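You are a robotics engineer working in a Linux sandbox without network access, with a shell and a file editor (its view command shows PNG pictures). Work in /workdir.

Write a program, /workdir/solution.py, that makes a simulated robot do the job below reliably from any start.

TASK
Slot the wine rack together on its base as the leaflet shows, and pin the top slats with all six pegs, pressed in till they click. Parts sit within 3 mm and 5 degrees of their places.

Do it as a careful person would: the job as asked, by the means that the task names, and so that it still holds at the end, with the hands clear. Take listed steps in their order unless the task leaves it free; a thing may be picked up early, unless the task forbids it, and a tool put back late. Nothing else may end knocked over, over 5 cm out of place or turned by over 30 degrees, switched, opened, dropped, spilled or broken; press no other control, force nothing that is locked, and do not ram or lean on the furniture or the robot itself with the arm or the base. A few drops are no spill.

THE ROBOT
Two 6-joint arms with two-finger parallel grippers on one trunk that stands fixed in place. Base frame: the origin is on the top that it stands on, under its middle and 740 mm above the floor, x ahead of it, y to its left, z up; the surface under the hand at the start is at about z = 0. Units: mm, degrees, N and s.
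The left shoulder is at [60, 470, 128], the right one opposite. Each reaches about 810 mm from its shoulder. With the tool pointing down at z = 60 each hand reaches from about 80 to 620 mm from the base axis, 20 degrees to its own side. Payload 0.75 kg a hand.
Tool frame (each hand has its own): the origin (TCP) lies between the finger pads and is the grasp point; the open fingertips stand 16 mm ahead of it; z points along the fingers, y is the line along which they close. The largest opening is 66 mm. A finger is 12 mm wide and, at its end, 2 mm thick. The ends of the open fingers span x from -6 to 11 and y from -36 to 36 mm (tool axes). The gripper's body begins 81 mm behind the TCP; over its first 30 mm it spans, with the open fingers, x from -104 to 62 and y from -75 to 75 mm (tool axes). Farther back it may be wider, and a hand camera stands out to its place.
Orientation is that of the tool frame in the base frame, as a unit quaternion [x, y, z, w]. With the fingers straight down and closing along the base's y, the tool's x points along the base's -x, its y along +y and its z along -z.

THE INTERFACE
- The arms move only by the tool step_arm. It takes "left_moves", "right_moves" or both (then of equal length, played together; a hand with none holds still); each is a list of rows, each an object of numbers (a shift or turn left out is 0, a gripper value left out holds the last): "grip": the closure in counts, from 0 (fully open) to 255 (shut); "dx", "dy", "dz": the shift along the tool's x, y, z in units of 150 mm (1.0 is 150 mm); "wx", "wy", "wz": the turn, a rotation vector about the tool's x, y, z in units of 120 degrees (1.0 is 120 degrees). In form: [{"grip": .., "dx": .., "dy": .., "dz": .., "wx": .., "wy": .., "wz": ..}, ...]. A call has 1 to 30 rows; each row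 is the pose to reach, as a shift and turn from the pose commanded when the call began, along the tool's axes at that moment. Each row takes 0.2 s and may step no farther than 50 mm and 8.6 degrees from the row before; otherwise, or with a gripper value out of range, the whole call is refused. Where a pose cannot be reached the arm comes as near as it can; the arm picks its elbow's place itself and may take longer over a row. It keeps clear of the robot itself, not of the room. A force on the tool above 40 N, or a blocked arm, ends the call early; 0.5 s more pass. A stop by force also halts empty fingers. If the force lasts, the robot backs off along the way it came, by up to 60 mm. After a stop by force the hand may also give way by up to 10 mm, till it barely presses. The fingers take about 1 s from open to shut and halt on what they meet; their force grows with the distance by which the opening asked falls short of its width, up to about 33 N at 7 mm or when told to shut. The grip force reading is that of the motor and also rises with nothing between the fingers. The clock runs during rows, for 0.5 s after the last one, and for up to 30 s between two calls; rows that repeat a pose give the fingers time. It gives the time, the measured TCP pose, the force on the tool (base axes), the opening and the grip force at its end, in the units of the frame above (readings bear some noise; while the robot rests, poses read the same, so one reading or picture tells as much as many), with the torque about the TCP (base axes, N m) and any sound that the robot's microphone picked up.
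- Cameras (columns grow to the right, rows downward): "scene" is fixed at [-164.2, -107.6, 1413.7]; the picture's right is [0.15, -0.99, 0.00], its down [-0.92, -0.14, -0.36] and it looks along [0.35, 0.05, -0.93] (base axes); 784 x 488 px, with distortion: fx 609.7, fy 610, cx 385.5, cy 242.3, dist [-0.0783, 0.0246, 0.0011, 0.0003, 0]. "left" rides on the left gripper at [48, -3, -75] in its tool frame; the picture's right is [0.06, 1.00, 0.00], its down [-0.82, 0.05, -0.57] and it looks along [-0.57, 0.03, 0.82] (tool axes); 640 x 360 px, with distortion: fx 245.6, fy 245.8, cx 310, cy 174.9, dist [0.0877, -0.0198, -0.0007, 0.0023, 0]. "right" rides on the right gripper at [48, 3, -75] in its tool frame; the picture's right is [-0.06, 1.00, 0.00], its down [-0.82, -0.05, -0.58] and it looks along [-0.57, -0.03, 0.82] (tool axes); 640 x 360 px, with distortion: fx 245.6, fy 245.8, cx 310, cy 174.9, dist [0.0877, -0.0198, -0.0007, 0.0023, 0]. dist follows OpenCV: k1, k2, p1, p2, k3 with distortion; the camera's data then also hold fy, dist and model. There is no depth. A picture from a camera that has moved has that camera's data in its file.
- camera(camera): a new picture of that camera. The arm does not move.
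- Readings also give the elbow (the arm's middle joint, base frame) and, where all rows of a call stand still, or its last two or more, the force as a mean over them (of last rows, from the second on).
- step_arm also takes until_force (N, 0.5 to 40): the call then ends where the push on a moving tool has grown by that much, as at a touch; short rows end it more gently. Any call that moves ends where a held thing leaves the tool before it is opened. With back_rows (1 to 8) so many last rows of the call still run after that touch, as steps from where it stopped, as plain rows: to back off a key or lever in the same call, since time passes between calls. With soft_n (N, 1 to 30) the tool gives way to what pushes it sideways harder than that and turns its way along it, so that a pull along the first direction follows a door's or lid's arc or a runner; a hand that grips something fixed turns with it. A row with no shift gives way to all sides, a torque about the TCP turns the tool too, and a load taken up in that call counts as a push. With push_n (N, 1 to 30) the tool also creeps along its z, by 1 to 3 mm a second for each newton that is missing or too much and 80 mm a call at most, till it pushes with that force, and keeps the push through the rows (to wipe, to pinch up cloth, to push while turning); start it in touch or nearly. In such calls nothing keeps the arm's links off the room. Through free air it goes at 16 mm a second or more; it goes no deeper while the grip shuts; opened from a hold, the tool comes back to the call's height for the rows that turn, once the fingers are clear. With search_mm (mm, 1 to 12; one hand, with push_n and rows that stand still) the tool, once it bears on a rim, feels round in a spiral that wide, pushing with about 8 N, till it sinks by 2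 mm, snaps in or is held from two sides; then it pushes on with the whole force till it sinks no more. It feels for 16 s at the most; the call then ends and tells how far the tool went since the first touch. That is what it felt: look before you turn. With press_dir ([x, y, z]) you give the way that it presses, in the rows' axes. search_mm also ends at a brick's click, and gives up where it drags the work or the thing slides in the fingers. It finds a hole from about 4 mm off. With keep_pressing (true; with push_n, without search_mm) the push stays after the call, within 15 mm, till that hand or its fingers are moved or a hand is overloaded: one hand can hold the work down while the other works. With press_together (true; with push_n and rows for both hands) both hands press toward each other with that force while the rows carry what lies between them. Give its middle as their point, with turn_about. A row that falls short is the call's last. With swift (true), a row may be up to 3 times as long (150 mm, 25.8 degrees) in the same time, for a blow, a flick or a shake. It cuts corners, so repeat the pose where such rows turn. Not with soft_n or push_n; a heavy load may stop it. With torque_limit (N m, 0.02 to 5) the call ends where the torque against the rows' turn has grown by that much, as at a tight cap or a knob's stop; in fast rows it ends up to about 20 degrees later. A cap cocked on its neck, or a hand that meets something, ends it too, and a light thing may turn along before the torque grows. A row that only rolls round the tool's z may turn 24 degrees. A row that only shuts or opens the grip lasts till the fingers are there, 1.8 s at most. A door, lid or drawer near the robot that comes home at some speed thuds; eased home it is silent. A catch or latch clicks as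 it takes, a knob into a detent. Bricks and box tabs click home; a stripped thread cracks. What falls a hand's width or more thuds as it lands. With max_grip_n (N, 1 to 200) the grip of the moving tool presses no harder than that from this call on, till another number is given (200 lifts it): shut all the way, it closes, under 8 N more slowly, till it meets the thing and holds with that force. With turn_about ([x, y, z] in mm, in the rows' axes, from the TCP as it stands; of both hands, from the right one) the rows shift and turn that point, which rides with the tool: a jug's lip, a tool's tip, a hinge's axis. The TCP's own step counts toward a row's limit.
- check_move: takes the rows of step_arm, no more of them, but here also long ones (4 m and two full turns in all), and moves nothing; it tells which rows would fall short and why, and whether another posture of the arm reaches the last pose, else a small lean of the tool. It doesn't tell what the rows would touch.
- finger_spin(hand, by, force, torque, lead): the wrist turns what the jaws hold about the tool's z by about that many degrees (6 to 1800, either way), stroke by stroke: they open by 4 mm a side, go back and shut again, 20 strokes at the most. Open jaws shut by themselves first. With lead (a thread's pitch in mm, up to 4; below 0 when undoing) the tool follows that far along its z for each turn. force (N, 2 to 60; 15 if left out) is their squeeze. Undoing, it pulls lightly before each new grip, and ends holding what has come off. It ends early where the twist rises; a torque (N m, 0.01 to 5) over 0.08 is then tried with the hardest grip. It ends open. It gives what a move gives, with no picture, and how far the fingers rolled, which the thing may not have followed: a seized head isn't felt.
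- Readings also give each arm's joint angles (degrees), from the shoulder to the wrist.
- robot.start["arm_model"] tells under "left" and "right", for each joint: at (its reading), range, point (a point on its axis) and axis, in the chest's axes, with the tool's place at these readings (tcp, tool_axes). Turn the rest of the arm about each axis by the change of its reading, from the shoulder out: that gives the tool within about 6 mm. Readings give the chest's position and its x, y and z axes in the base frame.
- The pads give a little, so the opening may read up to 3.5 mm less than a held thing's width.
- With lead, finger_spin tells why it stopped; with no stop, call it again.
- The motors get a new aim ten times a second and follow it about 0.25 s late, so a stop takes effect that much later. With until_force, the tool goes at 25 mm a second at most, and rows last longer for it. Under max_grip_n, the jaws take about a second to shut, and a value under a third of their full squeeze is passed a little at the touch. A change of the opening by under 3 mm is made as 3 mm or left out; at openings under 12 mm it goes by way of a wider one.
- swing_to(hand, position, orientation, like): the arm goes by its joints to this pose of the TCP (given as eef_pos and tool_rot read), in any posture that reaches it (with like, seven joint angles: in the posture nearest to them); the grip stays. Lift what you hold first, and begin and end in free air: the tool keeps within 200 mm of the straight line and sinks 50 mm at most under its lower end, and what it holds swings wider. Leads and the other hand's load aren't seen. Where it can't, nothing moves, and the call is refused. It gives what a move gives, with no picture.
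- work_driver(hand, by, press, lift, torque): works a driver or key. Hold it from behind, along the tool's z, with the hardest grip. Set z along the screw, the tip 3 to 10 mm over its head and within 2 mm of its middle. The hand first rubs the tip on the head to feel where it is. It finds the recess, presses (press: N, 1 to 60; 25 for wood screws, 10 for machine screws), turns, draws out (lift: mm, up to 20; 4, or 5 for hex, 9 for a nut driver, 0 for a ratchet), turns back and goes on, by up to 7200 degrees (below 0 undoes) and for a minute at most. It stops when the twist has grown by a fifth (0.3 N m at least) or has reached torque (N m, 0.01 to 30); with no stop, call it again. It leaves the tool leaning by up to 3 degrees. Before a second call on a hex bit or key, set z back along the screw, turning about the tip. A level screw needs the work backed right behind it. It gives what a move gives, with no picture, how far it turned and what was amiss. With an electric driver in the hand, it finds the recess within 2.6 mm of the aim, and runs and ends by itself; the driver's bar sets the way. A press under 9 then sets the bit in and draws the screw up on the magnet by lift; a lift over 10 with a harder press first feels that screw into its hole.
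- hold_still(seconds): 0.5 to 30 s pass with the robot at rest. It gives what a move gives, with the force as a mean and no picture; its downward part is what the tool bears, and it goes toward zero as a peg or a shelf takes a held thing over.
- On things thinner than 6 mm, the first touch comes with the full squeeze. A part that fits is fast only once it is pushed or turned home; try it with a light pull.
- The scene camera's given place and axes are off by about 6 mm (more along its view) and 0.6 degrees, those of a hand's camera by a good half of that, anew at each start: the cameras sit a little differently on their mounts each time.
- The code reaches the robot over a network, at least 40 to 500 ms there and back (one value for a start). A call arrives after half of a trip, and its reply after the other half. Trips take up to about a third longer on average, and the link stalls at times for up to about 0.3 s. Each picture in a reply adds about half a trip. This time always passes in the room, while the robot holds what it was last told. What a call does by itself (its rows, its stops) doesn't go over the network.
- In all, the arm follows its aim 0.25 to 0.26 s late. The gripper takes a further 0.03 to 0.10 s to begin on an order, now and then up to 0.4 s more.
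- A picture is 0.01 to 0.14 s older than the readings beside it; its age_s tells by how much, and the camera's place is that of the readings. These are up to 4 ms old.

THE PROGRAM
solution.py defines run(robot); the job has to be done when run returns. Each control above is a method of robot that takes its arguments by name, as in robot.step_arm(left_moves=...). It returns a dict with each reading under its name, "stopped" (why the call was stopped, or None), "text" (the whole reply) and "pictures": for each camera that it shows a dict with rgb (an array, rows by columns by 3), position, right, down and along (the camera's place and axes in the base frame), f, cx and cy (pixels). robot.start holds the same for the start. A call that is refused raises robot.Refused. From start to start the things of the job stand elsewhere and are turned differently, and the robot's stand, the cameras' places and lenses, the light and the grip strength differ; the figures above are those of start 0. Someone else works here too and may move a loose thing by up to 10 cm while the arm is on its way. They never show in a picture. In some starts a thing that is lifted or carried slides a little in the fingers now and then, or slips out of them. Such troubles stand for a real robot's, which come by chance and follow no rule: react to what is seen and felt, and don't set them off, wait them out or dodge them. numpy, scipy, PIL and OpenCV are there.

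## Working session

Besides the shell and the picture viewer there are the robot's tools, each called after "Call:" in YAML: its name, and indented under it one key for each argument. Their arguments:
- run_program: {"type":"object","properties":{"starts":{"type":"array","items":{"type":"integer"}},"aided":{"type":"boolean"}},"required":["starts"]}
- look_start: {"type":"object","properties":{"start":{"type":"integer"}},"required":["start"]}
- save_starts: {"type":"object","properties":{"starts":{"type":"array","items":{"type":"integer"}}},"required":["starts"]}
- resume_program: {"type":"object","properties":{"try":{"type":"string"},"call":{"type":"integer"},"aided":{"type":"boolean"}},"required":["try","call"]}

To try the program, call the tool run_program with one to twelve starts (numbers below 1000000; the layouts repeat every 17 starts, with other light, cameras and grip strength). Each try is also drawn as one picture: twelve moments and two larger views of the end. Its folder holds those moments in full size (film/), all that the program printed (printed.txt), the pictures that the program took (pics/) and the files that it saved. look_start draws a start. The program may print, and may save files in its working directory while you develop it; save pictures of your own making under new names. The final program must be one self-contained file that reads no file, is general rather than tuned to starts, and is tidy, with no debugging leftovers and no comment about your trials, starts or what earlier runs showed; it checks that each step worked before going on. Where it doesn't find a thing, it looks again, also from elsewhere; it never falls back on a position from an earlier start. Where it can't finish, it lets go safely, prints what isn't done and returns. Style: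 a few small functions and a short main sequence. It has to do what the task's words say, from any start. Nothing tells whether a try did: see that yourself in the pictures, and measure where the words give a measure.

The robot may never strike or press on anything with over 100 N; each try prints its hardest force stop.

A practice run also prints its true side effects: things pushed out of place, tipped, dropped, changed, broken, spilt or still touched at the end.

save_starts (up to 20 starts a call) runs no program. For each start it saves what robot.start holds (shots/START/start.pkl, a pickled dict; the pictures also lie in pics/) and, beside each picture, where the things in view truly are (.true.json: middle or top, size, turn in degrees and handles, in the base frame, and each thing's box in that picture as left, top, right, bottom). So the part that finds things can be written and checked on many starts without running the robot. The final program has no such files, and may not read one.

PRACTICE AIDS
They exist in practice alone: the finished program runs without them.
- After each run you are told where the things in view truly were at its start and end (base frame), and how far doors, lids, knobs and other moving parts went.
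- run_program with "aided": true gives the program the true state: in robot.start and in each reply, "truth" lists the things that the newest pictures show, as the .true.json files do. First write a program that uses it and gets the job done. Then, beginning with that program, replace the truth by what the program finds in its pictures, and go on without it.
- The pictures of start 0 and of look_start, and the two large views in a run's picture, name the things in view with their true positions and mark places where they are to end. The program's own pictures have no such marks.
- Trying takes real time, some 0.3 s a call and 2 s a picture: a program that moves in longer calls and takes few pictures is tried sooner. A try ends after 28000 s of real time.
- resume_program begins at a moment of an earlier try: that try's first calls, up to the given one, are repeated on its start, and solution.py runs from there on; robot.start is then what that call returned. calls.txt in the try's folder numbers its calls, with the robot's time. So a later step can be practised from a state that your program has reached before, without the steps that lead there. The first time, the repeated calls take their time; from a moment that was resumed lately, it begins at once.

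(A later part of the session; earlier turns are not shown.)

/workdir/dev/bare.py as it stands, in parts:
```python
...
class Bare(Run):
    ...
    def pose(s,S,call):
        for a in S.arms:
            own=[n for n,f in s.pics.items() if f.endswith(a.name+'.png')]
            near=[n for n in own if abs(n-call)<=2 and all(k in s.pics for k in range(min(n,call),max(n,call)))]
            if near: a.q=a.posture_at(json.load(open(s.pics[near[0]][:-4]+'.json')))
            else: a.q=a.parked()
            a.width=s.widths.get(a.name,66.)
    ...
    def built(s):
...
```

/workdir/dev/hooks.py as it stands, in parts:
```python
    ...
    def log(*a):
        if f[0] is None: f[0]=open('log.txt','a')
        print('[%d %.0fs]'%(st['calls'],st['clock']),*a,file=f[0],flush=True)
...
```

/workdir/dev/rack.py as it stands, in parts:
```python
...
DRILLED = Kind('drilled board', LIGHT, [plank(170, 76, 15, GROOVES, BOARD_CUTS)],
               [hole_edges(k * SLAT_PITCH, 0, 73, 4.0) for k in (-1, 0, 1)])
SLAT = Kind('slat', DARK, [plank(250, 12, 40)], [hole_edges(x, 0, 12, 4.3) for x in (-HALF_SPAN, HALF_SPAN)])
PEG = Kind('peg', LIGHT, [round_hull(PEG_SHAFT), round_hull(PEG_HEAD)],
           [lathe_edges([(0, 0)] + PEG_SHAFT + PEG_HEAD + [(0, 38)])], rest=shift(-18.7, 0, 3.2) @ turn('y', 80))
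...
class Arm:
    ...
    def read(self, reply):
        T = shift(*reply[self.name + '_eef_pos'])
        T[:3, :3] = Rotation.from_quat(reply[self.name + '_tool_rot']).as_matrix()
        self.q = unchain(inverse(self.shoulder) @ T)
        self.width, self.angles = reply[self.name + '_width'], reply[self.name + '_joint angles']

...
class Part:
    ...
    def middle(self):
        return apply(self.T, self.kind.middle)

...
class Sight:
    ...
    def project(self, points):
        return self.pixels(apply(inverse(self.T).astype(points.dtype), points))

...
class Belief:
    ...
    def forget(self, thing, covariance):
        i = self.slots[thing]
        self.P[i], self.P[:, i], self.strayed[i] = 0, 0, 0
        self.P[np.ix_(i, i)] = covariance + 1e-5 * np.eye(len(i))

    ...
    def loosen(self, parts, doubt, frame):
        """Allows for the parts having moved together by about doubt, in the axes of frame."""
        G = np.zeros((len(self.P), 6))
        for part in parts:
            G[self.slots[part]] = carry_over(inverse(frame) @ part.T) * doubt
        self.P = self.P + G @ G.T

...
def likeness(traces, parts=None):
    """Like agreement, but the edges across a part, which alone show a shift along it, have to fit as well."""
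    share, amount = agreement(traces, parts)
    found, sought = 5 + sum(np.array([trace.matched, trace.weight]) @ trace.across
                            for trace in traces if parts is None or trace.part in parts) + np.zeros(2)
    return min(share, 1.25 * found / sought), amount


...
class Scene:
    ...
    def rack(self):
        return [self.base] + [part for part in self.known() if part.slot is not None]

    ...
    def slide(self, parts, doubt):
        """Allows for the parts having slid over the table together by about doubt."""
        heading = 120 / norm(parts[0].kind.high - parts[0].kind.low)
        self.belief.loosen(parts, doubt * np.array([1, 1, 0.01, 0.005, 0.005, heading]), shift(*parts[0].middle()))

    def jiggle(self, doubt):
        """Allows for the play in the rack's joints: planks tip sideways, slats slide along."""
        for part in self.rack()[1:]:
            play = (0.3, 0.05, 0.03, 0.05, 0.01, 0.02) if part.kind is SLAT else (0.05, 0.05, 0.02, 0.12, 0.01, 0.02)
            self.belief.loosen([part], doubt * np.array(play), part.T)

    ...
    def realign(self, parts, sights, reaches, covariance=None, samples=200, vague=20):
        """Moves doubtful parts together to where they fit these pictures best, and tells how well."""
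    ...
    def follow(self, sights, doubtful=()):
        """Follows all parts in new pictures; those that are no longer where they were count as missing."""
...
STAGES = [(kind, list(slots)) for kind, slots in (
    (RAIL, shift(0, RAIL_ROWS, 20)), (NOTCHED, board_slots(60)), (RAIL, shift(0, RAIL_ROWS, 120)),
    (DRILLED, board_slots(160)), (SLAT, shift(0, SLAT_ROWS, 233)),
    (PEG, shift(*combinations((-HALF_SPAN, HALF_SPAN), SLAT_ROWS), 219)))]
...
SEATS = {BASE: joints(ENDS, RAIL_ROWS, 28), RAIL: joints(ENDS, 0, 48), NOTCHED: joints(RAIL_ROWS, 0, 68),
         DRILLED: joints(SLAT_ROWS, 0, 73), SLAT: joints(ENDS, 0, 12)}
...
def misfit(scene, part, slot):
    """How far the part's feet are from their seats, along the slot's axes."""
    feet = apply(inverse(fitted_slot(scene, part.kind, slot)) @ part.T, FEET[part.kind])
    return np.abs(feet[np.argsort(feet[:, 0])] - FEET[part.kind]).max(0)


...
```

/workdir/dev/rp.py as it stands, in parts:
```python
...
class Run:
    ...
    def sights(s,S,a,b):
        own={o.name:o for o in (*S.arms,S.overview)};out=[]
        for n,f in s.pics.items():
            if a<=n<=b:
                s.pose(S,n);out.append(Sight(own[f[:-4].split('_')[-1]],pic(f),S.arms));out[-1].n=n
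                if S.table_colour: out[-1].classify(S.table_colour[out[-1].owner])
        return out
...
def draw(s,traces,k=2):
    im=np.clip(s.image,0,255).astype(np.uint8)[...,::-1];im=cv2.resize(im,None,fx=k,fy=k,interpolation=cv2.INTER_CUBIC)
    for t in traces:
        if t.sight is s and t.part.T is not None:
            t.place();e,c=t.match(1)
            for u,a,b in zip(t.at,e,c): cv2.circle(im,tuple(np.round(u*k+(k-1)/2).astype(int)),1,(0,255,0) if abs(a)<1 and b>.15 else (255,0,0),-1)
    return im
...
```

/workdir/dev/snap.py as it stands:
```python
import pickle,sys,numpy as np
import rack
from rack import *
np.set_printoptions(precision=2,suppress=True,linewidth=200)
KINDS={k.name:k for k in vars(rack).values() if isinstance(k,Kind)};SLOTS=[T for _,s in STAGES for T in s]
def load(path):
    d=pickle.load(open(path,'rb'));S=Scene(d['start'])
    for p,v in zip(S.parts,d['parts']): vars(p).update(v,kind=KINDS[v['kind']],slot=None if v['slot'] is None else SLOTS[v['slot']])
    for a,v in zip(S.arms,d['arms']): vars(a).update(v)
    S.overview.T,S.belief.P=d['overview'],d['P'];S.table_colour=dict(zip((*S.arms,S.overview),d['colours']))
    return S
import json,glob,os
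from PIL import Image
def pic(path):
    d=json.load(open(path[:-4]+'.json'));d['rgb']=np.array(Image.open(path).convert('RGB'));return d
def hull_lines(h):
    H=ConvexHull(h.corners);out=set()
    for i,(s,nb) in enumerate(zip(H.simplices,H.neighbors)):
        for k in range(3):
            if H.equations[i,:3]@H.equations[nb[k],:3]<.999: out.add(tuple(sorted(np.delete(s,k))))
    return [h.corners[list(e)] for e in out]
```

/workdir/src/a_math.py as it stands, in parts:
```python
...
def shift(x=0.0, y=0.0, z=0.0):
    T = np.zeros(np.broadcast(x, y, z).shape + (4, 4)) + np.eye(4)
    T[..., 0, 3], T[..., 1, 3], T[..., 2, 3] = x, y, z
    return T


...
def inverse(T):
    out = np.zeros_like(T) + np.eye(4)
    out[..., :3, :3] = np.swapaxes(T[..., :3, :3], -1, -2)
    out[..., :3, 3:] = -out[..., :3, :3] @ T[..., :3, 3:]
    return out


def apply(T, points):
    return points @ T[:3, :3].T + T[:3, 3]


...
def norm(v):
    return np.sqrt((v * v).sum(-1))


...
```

View /tmp/p.png

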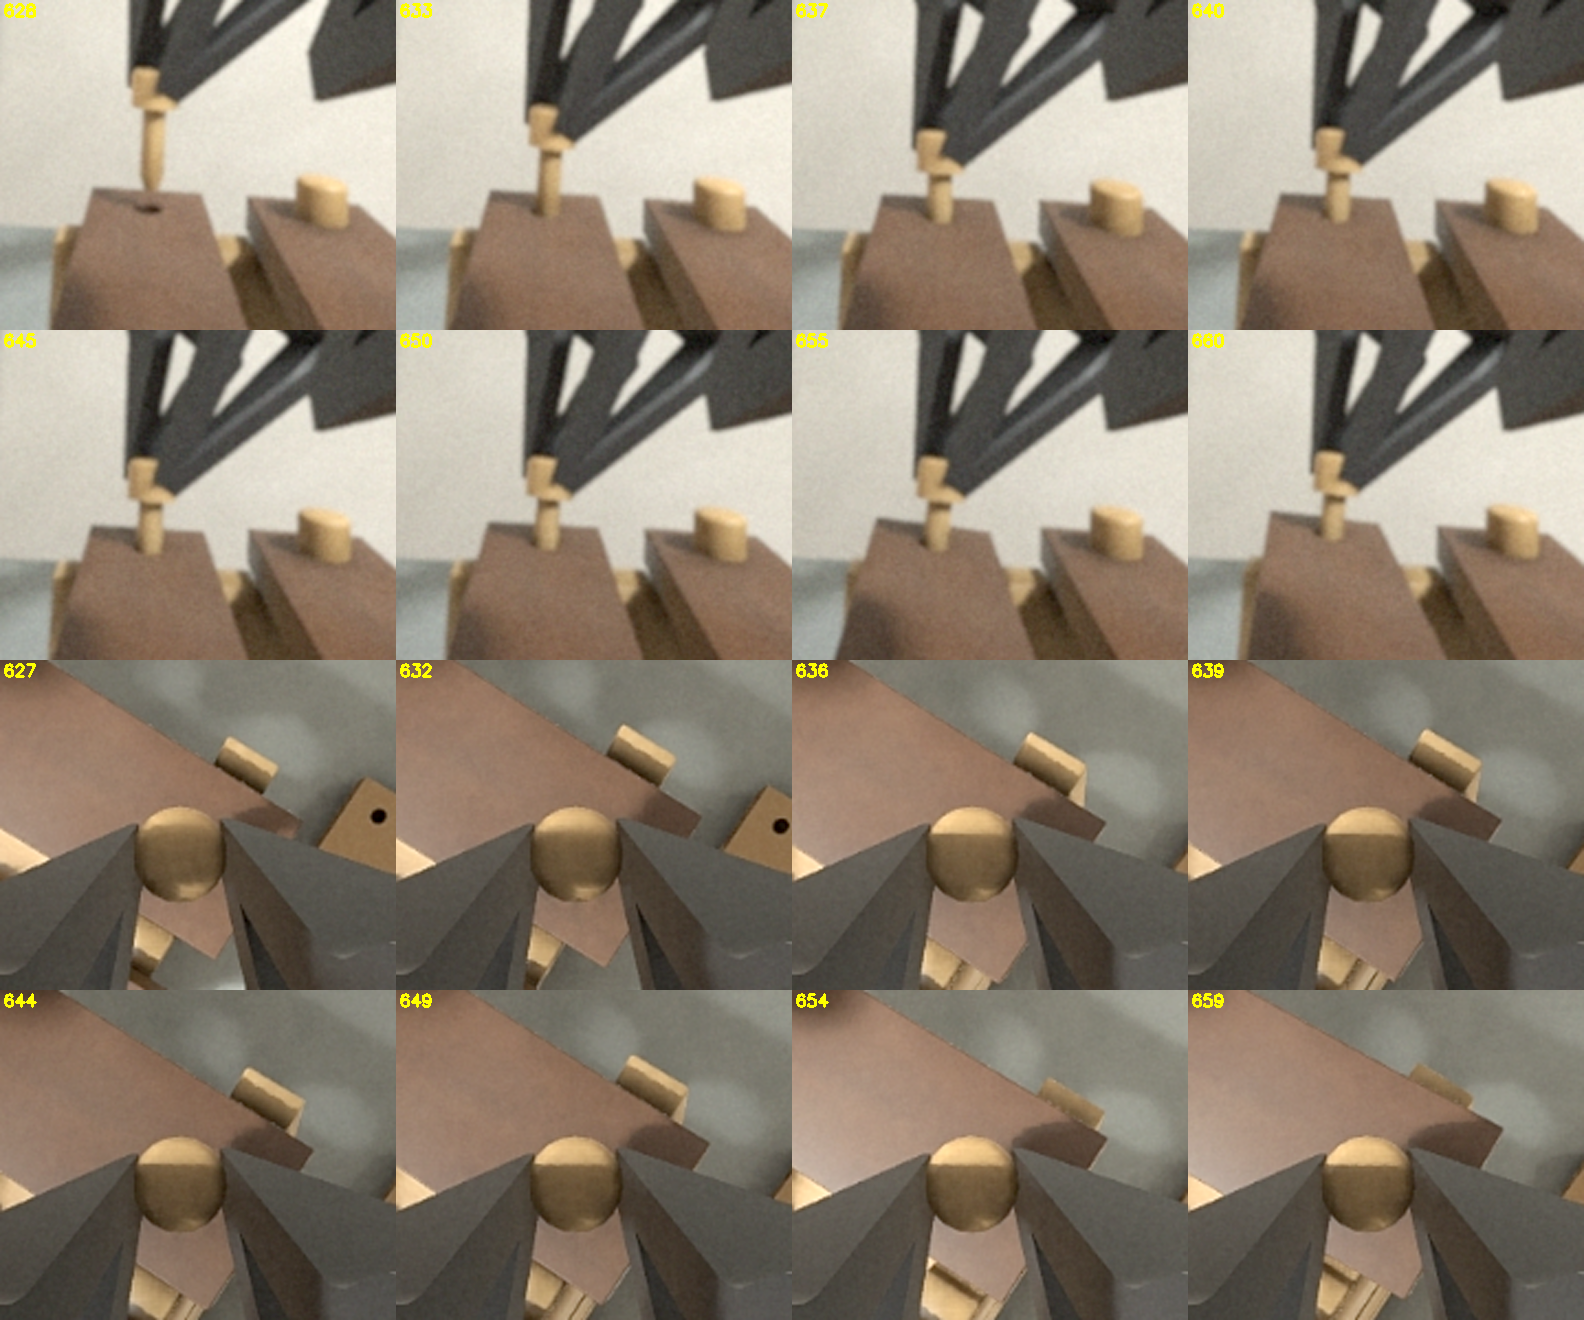

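```bash
cd /workdir/dev && cat > t82.py <<'E'
from bare import *
r=Bare('040_start160');S=r.built();R=S.arms[1]
pegs=[p for p in S.parts if p.kind is PEG];p=pegs[0]
for q in pegs: q.T=None
slats=[q for q in S.parts if q.kind is SLAT]
S.slide(S.rack(),3);S.jiggle(4)
for g in ((600,600),(607,607)): S.follow(r.sights(S,*g))
r.widths={'right':14.};ss=r.sights(S,624,625);S.follow(ss);tip=(R.pose()@shift(3,0,10))[:3,3]
slot=min(STAGES[5][1],key=lambda T:norm((S.base.T@T)[:2,3]-tip[:2]));print(tip,(S.base.T@slot)[:3,3],slot[:3,3])
for q,T in zip(pegs[1:],STAGES[5][1]):
    pass
p.T=shift(*tip)@shift(0,0,-32);S.belief.forget(p,np.diag([4,4,4,8,8,0.])**2);R.load=p
S.realign([p],ss,(8,6,4,2.5,1.5),samples=600);R.grip=inverse(R.pose())@p.T
slat=min(slats,key=lambda q:abs(q.slot[1,3]-slot[1,3]));board=min([q for q in S.parts if q.kind is DRILLED],key=lambda q:abs(q.slot[0,3]-slot[0,3]))
ims=[]
for n in (624,627,632,636,639,644,649,654,659):
    ss=r.sights(S,n,n+1)
    p.T=R.pose()@R.grip;S.belief.loosen([p],np.r_[1.5,.6,1.5,2,6,2],R.pose());S.jiggle(3)
    tr=S.follow(ss,[p]);R.grip=inverse(R.pose())@p.T
    B=inverse(S.base.T@slot)
    bh=min(apply(B@board.T,SEATS[DRILLED]),key=norm);sh=min(apply(B@slat.T,SEATS[SLAT]),key=norm)
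    print(n,np.round(likeness(tr,[p]),2),'tip',(B@p.T)[:3,3],'tilt',np.degrees((B@p.T)[:2,2]),'board',bh,'slat',sh,'tool',(B@R.pose())[:3,3],'mis',misfit(S,p,slot))
    for s in ss:
        if n in (627,636,639,649):
            u=s.project(p.middle());k=3;rr=66
            ims.append(cv2.getRectSubPix(draw(s,tr,k),(2*rr*k,2*rr*k),tuple(u*k)))
cv2.imwrite('/tmp/p.png',np.vstack([np.hstack(ims[0::2]),np.hstack(ims[1::2])]))
print((inverse(S.base.T)@R.pose())[:3,2])
E
time python3 t82.py
```

```text
[430.2 -76.6 298.1] [429.6 -76.2 218.8] [-105.  -56.  219.]
624 [ 0.8 63.4] tip [-1.1 -2.1 44.5] tilt [ 1.9 -0.1] board [-1.1  0.3 14.1] slat [-1.3 -0.4 25.8] tool [-4.2  5.5 87.1] mis [ 0.7  2.1 44.6]
627 [ 0.8 62.8] tip [-3.4  0.6 33.4] tilt [ 2.2 -0.5] board [-1.6  0.2 14. ] slat [-1.8 -0.4 25.7] tool [-7.   7.7 75.5] mis [ 0.9  0.5 33.5]
632 [ 0.6 60. ] tip [-7.2  0.8 21.9] tilt [5.7 0.5] board [-1.9  0.2 14.1] slat [-2.  -0.2 25.8] tool [-9.4  8.5 63.6] mis [ 3.2  1.  21.9]
636 [ 0.7 59.1] tip [ 0.6  0.5 14.2] tilt [-4.1 -1.9] board [-1.5  0.2 14.1] slat [-1.  -0.5 25.8] tool [-7.9  6.3 55.3] mis [ 0.4  0.1 14.2]
639 [ 0.7 58.2] tip [-0.3  0.8 14.2] tilt [-5.8 -1.2] board [-1.1  0.2 14.1] slat [-0.2 -0.2 25.8] tool [-10.    7.4  55.1] mis [ 1.7  0.4 14.2]
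644 [ 0.7 58.9] tip [ 2.   0.4 14.7] tilt [-5.2 -0.2] board [-1.2  0.2 14.1] slat [ 0.7 -0.2 25.7] tool [-7.3  7.6 55.5] mis [ 0.4  0.4 14.7]
649 [ 0.7 58.1] tip [-2.2  0.2 14.2] tilt [-5.3  1.3] board [-1.4  0.1 14.1] slat [ 0.4 -0.5 25.7] tool [-11.4   8.2  54.7] mis [ 3.6  0.9 14.2]
654 [ 0.6 52.8] tip [ 4.  -1.1 14.5] tilt [-6.   1.3] board [-1.5  0.1 14. ] slat [ 6.1 -1.9 27.3] tool [-5.7  7.1 55.1] mis [ 0.4  0.2 13.7]
659 [ 0.6 54.2] tip [-4.9 -2.2 14.4] tilt [-3.3  2.4] board [-1.6  0.1 14. ] slat [-1.2 -2.9 27.2] tool [-13.1   6.7  54.8] mis [ 4.7  0.  13.7]
[ 0.4 -0.4 -0.8]
real	0m22.919s
user	0m22.460s
sys	0m0.208s
```

View /tmp/p.png

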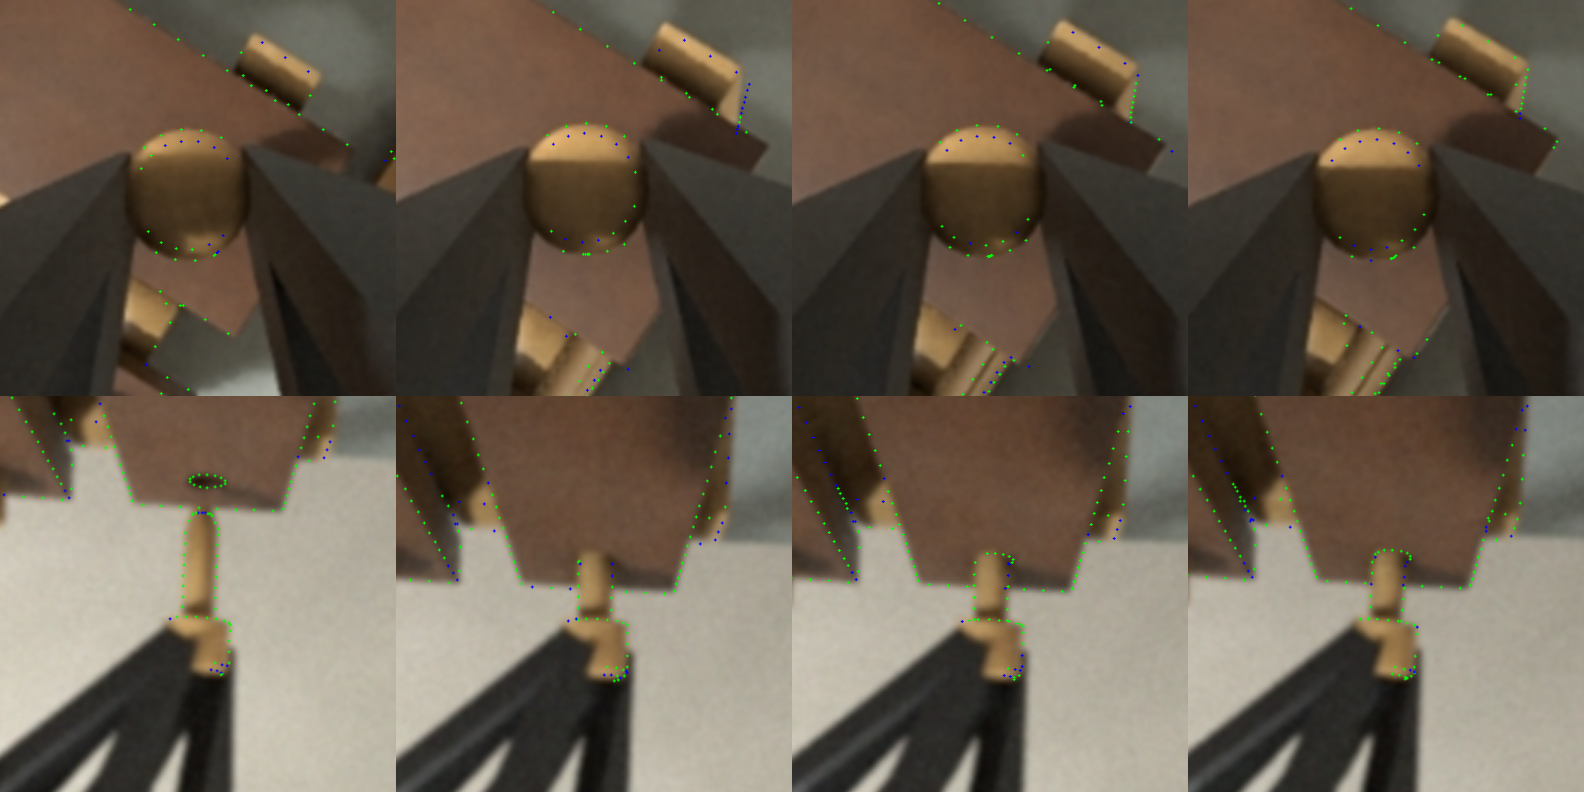

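```bash
cd /workdir && python3 - <<'E'
import glob,re,collections
C=collections.Counter()
for d in sorted(glob.glob('runs/03[3-9]_*')+glob.glob('runs/03[0-2]_*')):
    try: L=open(d+'/log.txt').read().split('\n')
    except: continue
    seg=[];segs=[]
    for l in L:
        if 'CARRY' in l or 'PRESS' in l or 'RECOVER' in l:
            segs.append(seg);seg=[]
        seg.append(l)
    for s in segs:
        if s and re.search(r'CARRY \w+ p',s[0]) and 'slot' in s[0]:
            n=sum(' bear ' in l for l in s);C[n]+=1
            if n>1:
                print(d,n,s[0][:12])
                for l in s:
                    if ('look' in l and 'feet' in l) or ' bear ' in l or 'wiggle' in l: print('    ',re.sub(r'\s+',' ',re.sub(r'look.*inhand','inhand',l))[:150])
print(C)
E
grep -n "feet" dev/hooks.py | cut -c1-400
```

```text
runs/034_start94 2 [581 1023s] 
     [599 1062s] inhand [ 1.6 -0. 0.3 -2.1 -0.8 1.2] ; feet [-0.3 -1. 42.5]
     [602 1064s] inhand [ 1.9 0.1 0.5 -2.4 -0.7 1.1] ; feet [-0.2 -0.2 35.3]
     [607 1070s] inhand [ 2.1 -0. 0.5 -2.9 -2.2 1.4] ; feet [-0.5 -0.4 14.3]
     [608 1073s] bear l 12 err [ 1. -1.2 3.4] F [ 1.3 1.6 18.9] lean 61
     [610 1073s] inhand [ 2. -0.6 0.5 -6.6 -1.9 2.4] ; feet [-1.4 -0.7 13.7]
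     [613 1078s] bear l 12 err [ 0.6 0.3 -1.2] F [ 2. 0.4 13.4] lean 61
     [615 1078s] inhand [ 2.3 -0.8 0.4 -9. -3.7 1.3] ; feet [2.6 0.4 9. ]
     [620 1083s] look l:0.77 r:0.81 | s12 [ 0. 1.2 -0. ] 0.72/132 ; feet [2. 0.3 9.2]
runs/035_start102 3 [684 1374s] 
     [697 1404s] inhand [-1. 0.1 0.5 -0.8 3. -2.1] ; feet [ 1.6 -0.3 42.2]
     [700 1407s] inhand [-0.9 0.3 0.4 -1.3 4.8 -2.2] ; feet [-0.2 -0.4 34.7]
     [705 1414s] inhand [ 0.3 -0.8 -0.4 -4.7 -0.4 -3.1] ; feet [ 0.2 -0.4 13.7]
     [706 1416s] bear r 12 err [-0.1 0.2 3.2] F [ 2.7 -2. 19.1] lean 65
     [708 1416s] inhand [-0. -1.5 -0.2 -8.8 -0.4 -5.8] ; feet [ 0. -0.5 13.6]
     [711 1422s] bear r 12 err [-0.3 0.6 3.3] F [ 2.2 -0.9 18.9] lean 65
     [713 1422s] inhand [-0. -1.2 -0.4 -6.2 -0.2 -2.9] ; feet [ 1. 0. 13.8]
     [716 1428s] bear r 12 err [ 0.3 -0.3 -1.2] F [ 2.8 0.5 15.2] lean 65
     [718 1428s] inhand [-1.3 -0.8 1.4 -5.4 8.3 -4.2] ; feet [-3.5 -0.8 8.4]
     [723 1434s] look r:0.74 l:0.85 | s10 [ 0.2 -1.6 -0. ] 0.88/129 ; feet [-2. -0.8 8.7]
runs/035_start111 2 [721 1246s] 
     [738 1282s] inhand [-0.4 -0. -0.3 -2.9 -6.7 -0.3] ; feet [ 2.2 -1. 40. ]
     [741 1284s] inhand [-0.4 0.1 -0.6 -2.9 -5.9 0.2] ; feet [ 0.3 0.2 35.5]
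     [746 1289s] inhand [ 0.5 0.4 -1.2 -1.4 -9.5 0. ] ; feet [ 1.7 -0.5 14.4]
     [747 1291s] bear l 12 err [ 0.4 -0.3 3.7] F [ 0.8 2.7 19.3] lean 61
     [749 1291s] inhand [-0.2 -1.4 -0.8 -8.5 -6. 2.6] ; feet [ 0.7 -0.7 13.7]
     [752 1296s] bear l 12 err [-0.4 0.1 -0.5] F [ 1.2 0.5 14.7] lean 61
     [754 1296s] inhand [ 0.6 -1.6 -1.1 -9.7 -8.8 2.4] ; feet [4.3 0.5 9.8]
     [759 1300s] look l:0.72 r:0.78 | d5 [-0.3 -0.1 -0. ] 0.39/59 ; r8 [-0.2 0.1 0. ] 0.39/37 ; s10 [-0.2 0.9 0. ] 0.81/128 ; p14 [-0.1 -1.2 -0.1] 0.68/98 
Counter({1: 266, 0: 68, 2: 2, 3: 1})
66:            if np.abs(ft).max()<50: out.append('feet %s'%ft.ravel())
```

```bash
cd /workdir && sed -n '72,160p' dev/hooks.py | cut -c1-330; sed -n 1,40p dev/rp.py | cut -c1-250
```

```text
    wrap(Rig,'look',before_look,after_look)
    wrap(Rig,'watch',None,lambda r,m,rig,arm,*a,**k:log('  watch',arm.name[0],arm.pose()[:3,3],'NONE' if r is None else ''))
    wrap(Scene,'chase',lambda S,p,s:log('  chase',name(p)))
    wrap(Scene,'find',lambda S,s:[p for p in S.parts if p.T is None],lambda r,m,S,s:log('find',' '.join('%s%s'%(name(p),'?' if p.T is None else p.middle()[:2].round().astype(int)) for p in m)))
    KINDS={k.name:k for k in G.values() if isinstance(k,G['Kind'])};SLOTS=[T for _,s in G['STAGES'] for T in s]
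    def snapshot(rig):
        S=rig.scene;os.makedirs('snap',exist_ok=True)
        plain=lambda o:{k:v for k,v in vars(o).items() if isinstance(v,(np.ndarray,float,int,bool,str,type(None)))}
        pickle.dump(dict(parts=[dict(plain(p),seen=p.last_seen and p.last_seen.T,kind=p.kind.name,slot=None if p.slot is None else [k for k,T in enumerate(SLOTS) if T is p.slot][0]) for p in S.parts],
            arms=[plain(a) for a in S.arms],overview=S.overview.T,P=S.belief.P,colours=[S.table_colour[o] for o in (*S.arms,S.overview)],start=st['start']),open('snap/%04d.pkl'%st['calls'],'wb'))
    def reload(path,robot):
        d=pickle.load(open(path,'rb'));st['start']=robot.start=d['start'];rig=Rig(robot);S=rig.scene
        for p,v in zip(S.parts,d['parts']): vars(p).update(v,kind=KINDS[v['kind']],slot=None if v['slot'] is None else SLOTS[v['slot']])
        for k in cfg.get('lost',[]): S.parts[k].seen=G['shift'](300,0,200)
        for p in S.parts:
            if getattr(p,'seen',None) is not None: p.last_seen=G['Part'](p.kind);p.last_seen.T=p.seen
        for a,v in zip(S.arms,d['arms']): vars(a).update(v)
        S.overview.T,S.belief.P=d['overview'],d['P'];S.table_colour=dict(zip((*S.arms,S.overview),d['colours']));st['calls']=int(path[-8:-4])
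        return rig
    G['reload_snapshot']=reload
    def before_carry(rig,p):
        st['plan']=p;snapshot(rig)
        log('CARRY',p.arm.name,name(p.part),p.part.middle(),'->',apply(p.goal,p.part.kind.middle),'relay' if p.slot is None else 'slot','cost %.1f'%p.cost,'lean %.0f/%.0f'%tuple(np.degrees(np.arccos(-(T@p.tool)[2,2])) for T in (p.part.T,p.goal)),'at',p.tool[:3,3],'cpu %.0f'%time.process_time())
        if cfg.get('stop_at')==p.part.kind.name and p.slot is not None: raise KeyboardInterrupt
    def after_carry(r,m,rig,p):
        st['plan']=None;st['n']=st.get('n',0)+1
        if st['n']>=cfg.get('carries',999): snapshot(rig);raise KeyboardInterrupt
    wrap(G,'carry_out',before_carry,after_carry)
    wrap(G,'press',lambda rig,p:(snapshot(rig),log('PRESS',name(p))),lambda r,m,rig,p:log('  pressed',p.home))
    wrap(Rig,'bear_down',None,lambda r,m,rig,arm,T,F,side=0:log('  bear',arm.name[0],F,'err',arm.pose()[:3,3]-T[:3,3],'F',np.array(r[arm.name+'_force']),'lean %.0f'%np.degrees(np.arccos(-T[2,2]))))
    if cfg.get('presspics'): wrap(Rig,'bear_down',None,lambda r,m,rig,arm,T,F,side=0:(rig.scene.belief.loosen([p for p in rig.scene.rack() if p.kind.name=='peg' and not p.home],[1,1,4,0,0,0],T*0+np.eye(4)),rig.look(rig.scene.other(arm))))
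    def after_attempt(r,m,rig,*a):
        if len(rig.scene.known())<len(rig.scene.parts):
            snapshot(rig);log('MISSING',[name(p) for p in rig.scene.parts if p.T is None]);st['miss']=st.get('miss',0)+1
            if st['miss']>=cfg.get('misses',3): raise KeyboardInterrupt
    wrap(G,'find_missing',None,after_attempt)
    wrap(G,'inspect',None,lambda r,m,rig:log('INSPECT',' '.join('%s%s'%(name(p),G['misfit'](rig.scene,p,p.slot)) for p in rig.scene.rack()[1:])))
    wrap(G,'recover',lambda rig:log('RECOVER'))
    wrap(Rig,'wiggle',None,lambda r,m,rig,arm,T:log('  wiggle err',arm.pose()[:3,3]-T[:3,3]))
    def before_bring(rig,arm,tool):
        todo=st.setdefault('drops',list(cfg.get('drop',[])))
        rnd=np.random.default_rng(int(abs(arm.q[0]*1000)))
        if arm.load.kind.name in todo and st['plan'] and st['plan'].slot is not None and not arm.load.failed_holds and rnd.random()<cfg.get('dropp',1):
            todo.remove(arm.load.kind.name)
            S=rig.scene;way=G['route'](arm,arm.solve(G['shift'](0,0,30 if arm.load.kind.name=='peg' else 55)@tool),S.room(arm,S.solids(),S.other(arm).q),G['Room']([(G['OVER_RACK'],S.base.T)]) if arm.load.kind.name=='peg' else None)
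            way=np.vstack([G['between'](a,b) for a,b in zip(way,way[1:])]);way=way[:2+int(rnd.uniform(*cfg.get('dropat',(0,.6)))*len(way))]
            rig.glide({arm:way[1:]});log('DROP at',arm.load.middle());w=arm.width
            rig.open_to(arm,min(w+12,66));rig.open_to(arm,0);G['check_hold'](arm)
    wrap(G,'bring',before_bring)
    wrap(G,'plan_push',None,lambda r,m,S,p:(snapshot(st['rig']),log('PUSH',name(p),p.middle(),r[0].name,r[1][:3,3],r[2][:3,3],'->',apply(r[3],p.kind.middle))))
    def prn(*a,**k): log('PRINT',*a);print('[%d]'%st['calls'],*[str(x)[:110] for x in a])
    G['print']=prn
    main=G['run']
    def run(robot):
        robot=Proxy(robot)
        if cfg.get('resume'):
            rig=reload(cfg['resume'],robot);G['Rig']=lambda r:rig;st['rig']=rig
            G['survey']=lambda rig:rig.pictures(*rig.arms)
        else:
            st['start']={k:v for k,v in robot.start.items() if k!='pictures'};st['start']['pictures']={c:{k:v for k,v in p.items() if k!='rgb'} for c,p in robot.start['pictures'].items()}
            wrap(Rig,'__init__',lambda rig,r:st.update(rig=rig))
        try:
            if cfg.get('script'): exec(open(cfg['script']).read(),dict(G,rig=st['rig'],robot=robot,snapshot=snapshot))
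            else: main(robot)
        except KeyboardInterrupt: pass
        except Exception: log(traceback.format_exc());print(traceback.format_exc()[-500:])
        finally:
            pickle.dump(data,open('data.pkl','wb'));print('calls',st['calls'],'clock',st['clock'],'cpu %.0f'%time.process_time())
            if st['rig'] and st['rig'].scene.table_colour:
                S=st['rig'].scene;print('home',' '.join(name(p) for p in S.parts if p.home))
    return run
import os;os.environ['OMP_NUM_THREADS']=os.environ['OPENBLAS_NUM_THREADS']='1'
from snap import *
import time
np.set_printoptions(precision=1,suppress=True,linewidth=200)
class Run:
    def __init__(s,name):
        s.dir='/workdir/runs/'+name
        cams=[int(l.split()[0]) for l in open(s.dir+'/calls.txt') if l.split()[-1]=='camera']
        files=sorted((f for f in glob.glob(s.dir+'/pics/*.png') if '/000_' not in f),key=lambda f:int(f.split('/')[-1].split('_')[0]))
        s.pics=dict(zip(cams[-len(files):],files));s.data=pickle.load(open(s.dir+'/data.pkl','rb')) if os.path.exists(s.dir+'/data.pkl') else [];s.snaps=sorted(glob.glob(s.dir+'/snap/*.pkl'))
    def scene(s,call): return load([f for f in s.snaps if int(f[-8:-4])<=call or f==s.snaps[0]][-1])
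    def pose(s,S,call):
        r=[r for r in s.data if r['n']<=call]
        if r:
            for a,v in zip(S.arms,r[-1]['arms']): a.q,a.width=v['q'],v['w']
    def sights(s,S,a,b):
        own={o.name:o for o in (*S.arms,S.overview)};out=[]
        for n,f in s.pics.items():
            if a<=n<=b:
                s.pose(S,n);out.append(Sight(own[f[:-4].split('_')[-1]],pic(f),S.arms));out[-1].n=n
                if S.table_colour: out[-1].classify(S.table_colour[out[-1].owner])
        return out
    def survey(s):
        S=Scene(pickle.load(open(s.snaps[0],'rb'))['start']);sights=s.sights(S,1,39);S.learn_colours(sights);return S,sights
def draw(s,traces,k=2):
    im=np.clip(s.image,0,255).astype(np.uint8)[...,::-1];im=cv2.resize(im,None,fx=k,fy=k,interpolation=cv2.INTER_CUBIC)
    for t in traces:
        if t.sight is s and t.part.T is not None:
            t.place();e,c=t.match(1)
            for u,a,b in zip(t.at,e,c): cv2.circle(im,tuple(np.round(u*k+(k-1)/2).astype(int)),1,(0,255,0) if abs(a)<1 and b>.15 else (255,0,0),-1)
    return im
def crops(sights,point,traces=(),r=30,k=4,cols=6,classes=True):
    ims=[]
    for s in sights:
        u=s.project(np.array(point,float))
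        if s.shows(u) and apply(inverse(s.T),np.array(point,float))[2]>20:
            def cut(im,k): return cv2.getRectSubPix(im,(2*r*k,2*r*k),tuple(u*k))
            a=cut(draw(s,traces,k),k);cv2.putText(a,'%s %s'%(s.owner.name,getattr(s,'n','')),(3,12),0,.45,(0,255,255))
            if classes: a=np.vstack([a,cut(cv2.resize(np.uint8(s.classes[...,::-1]*255),None,fx=k,fy=k),k)[r*k//2:-r*k//2]])
            ims.append(a)
```

```bash
cd /workdir; cmp solution.py bak/solution_040.py && echo same; wc -l solution.py; ls; ls runs 2>/dev/null | tail -20
```

```text
same
2321 solution.py
bak
build.py
dev
e
pics
runs
shots
solution.py
src
start0
v
039_start141
039_start142
039_start143
039_start144
039_start145
039_start146
039_start147
039_start148
040_start149
040_start150
040_start151
040_start152
040_start153
040_start154
040_start155
040_start156
040_start157
040_start158
040_start159
040_start160
```

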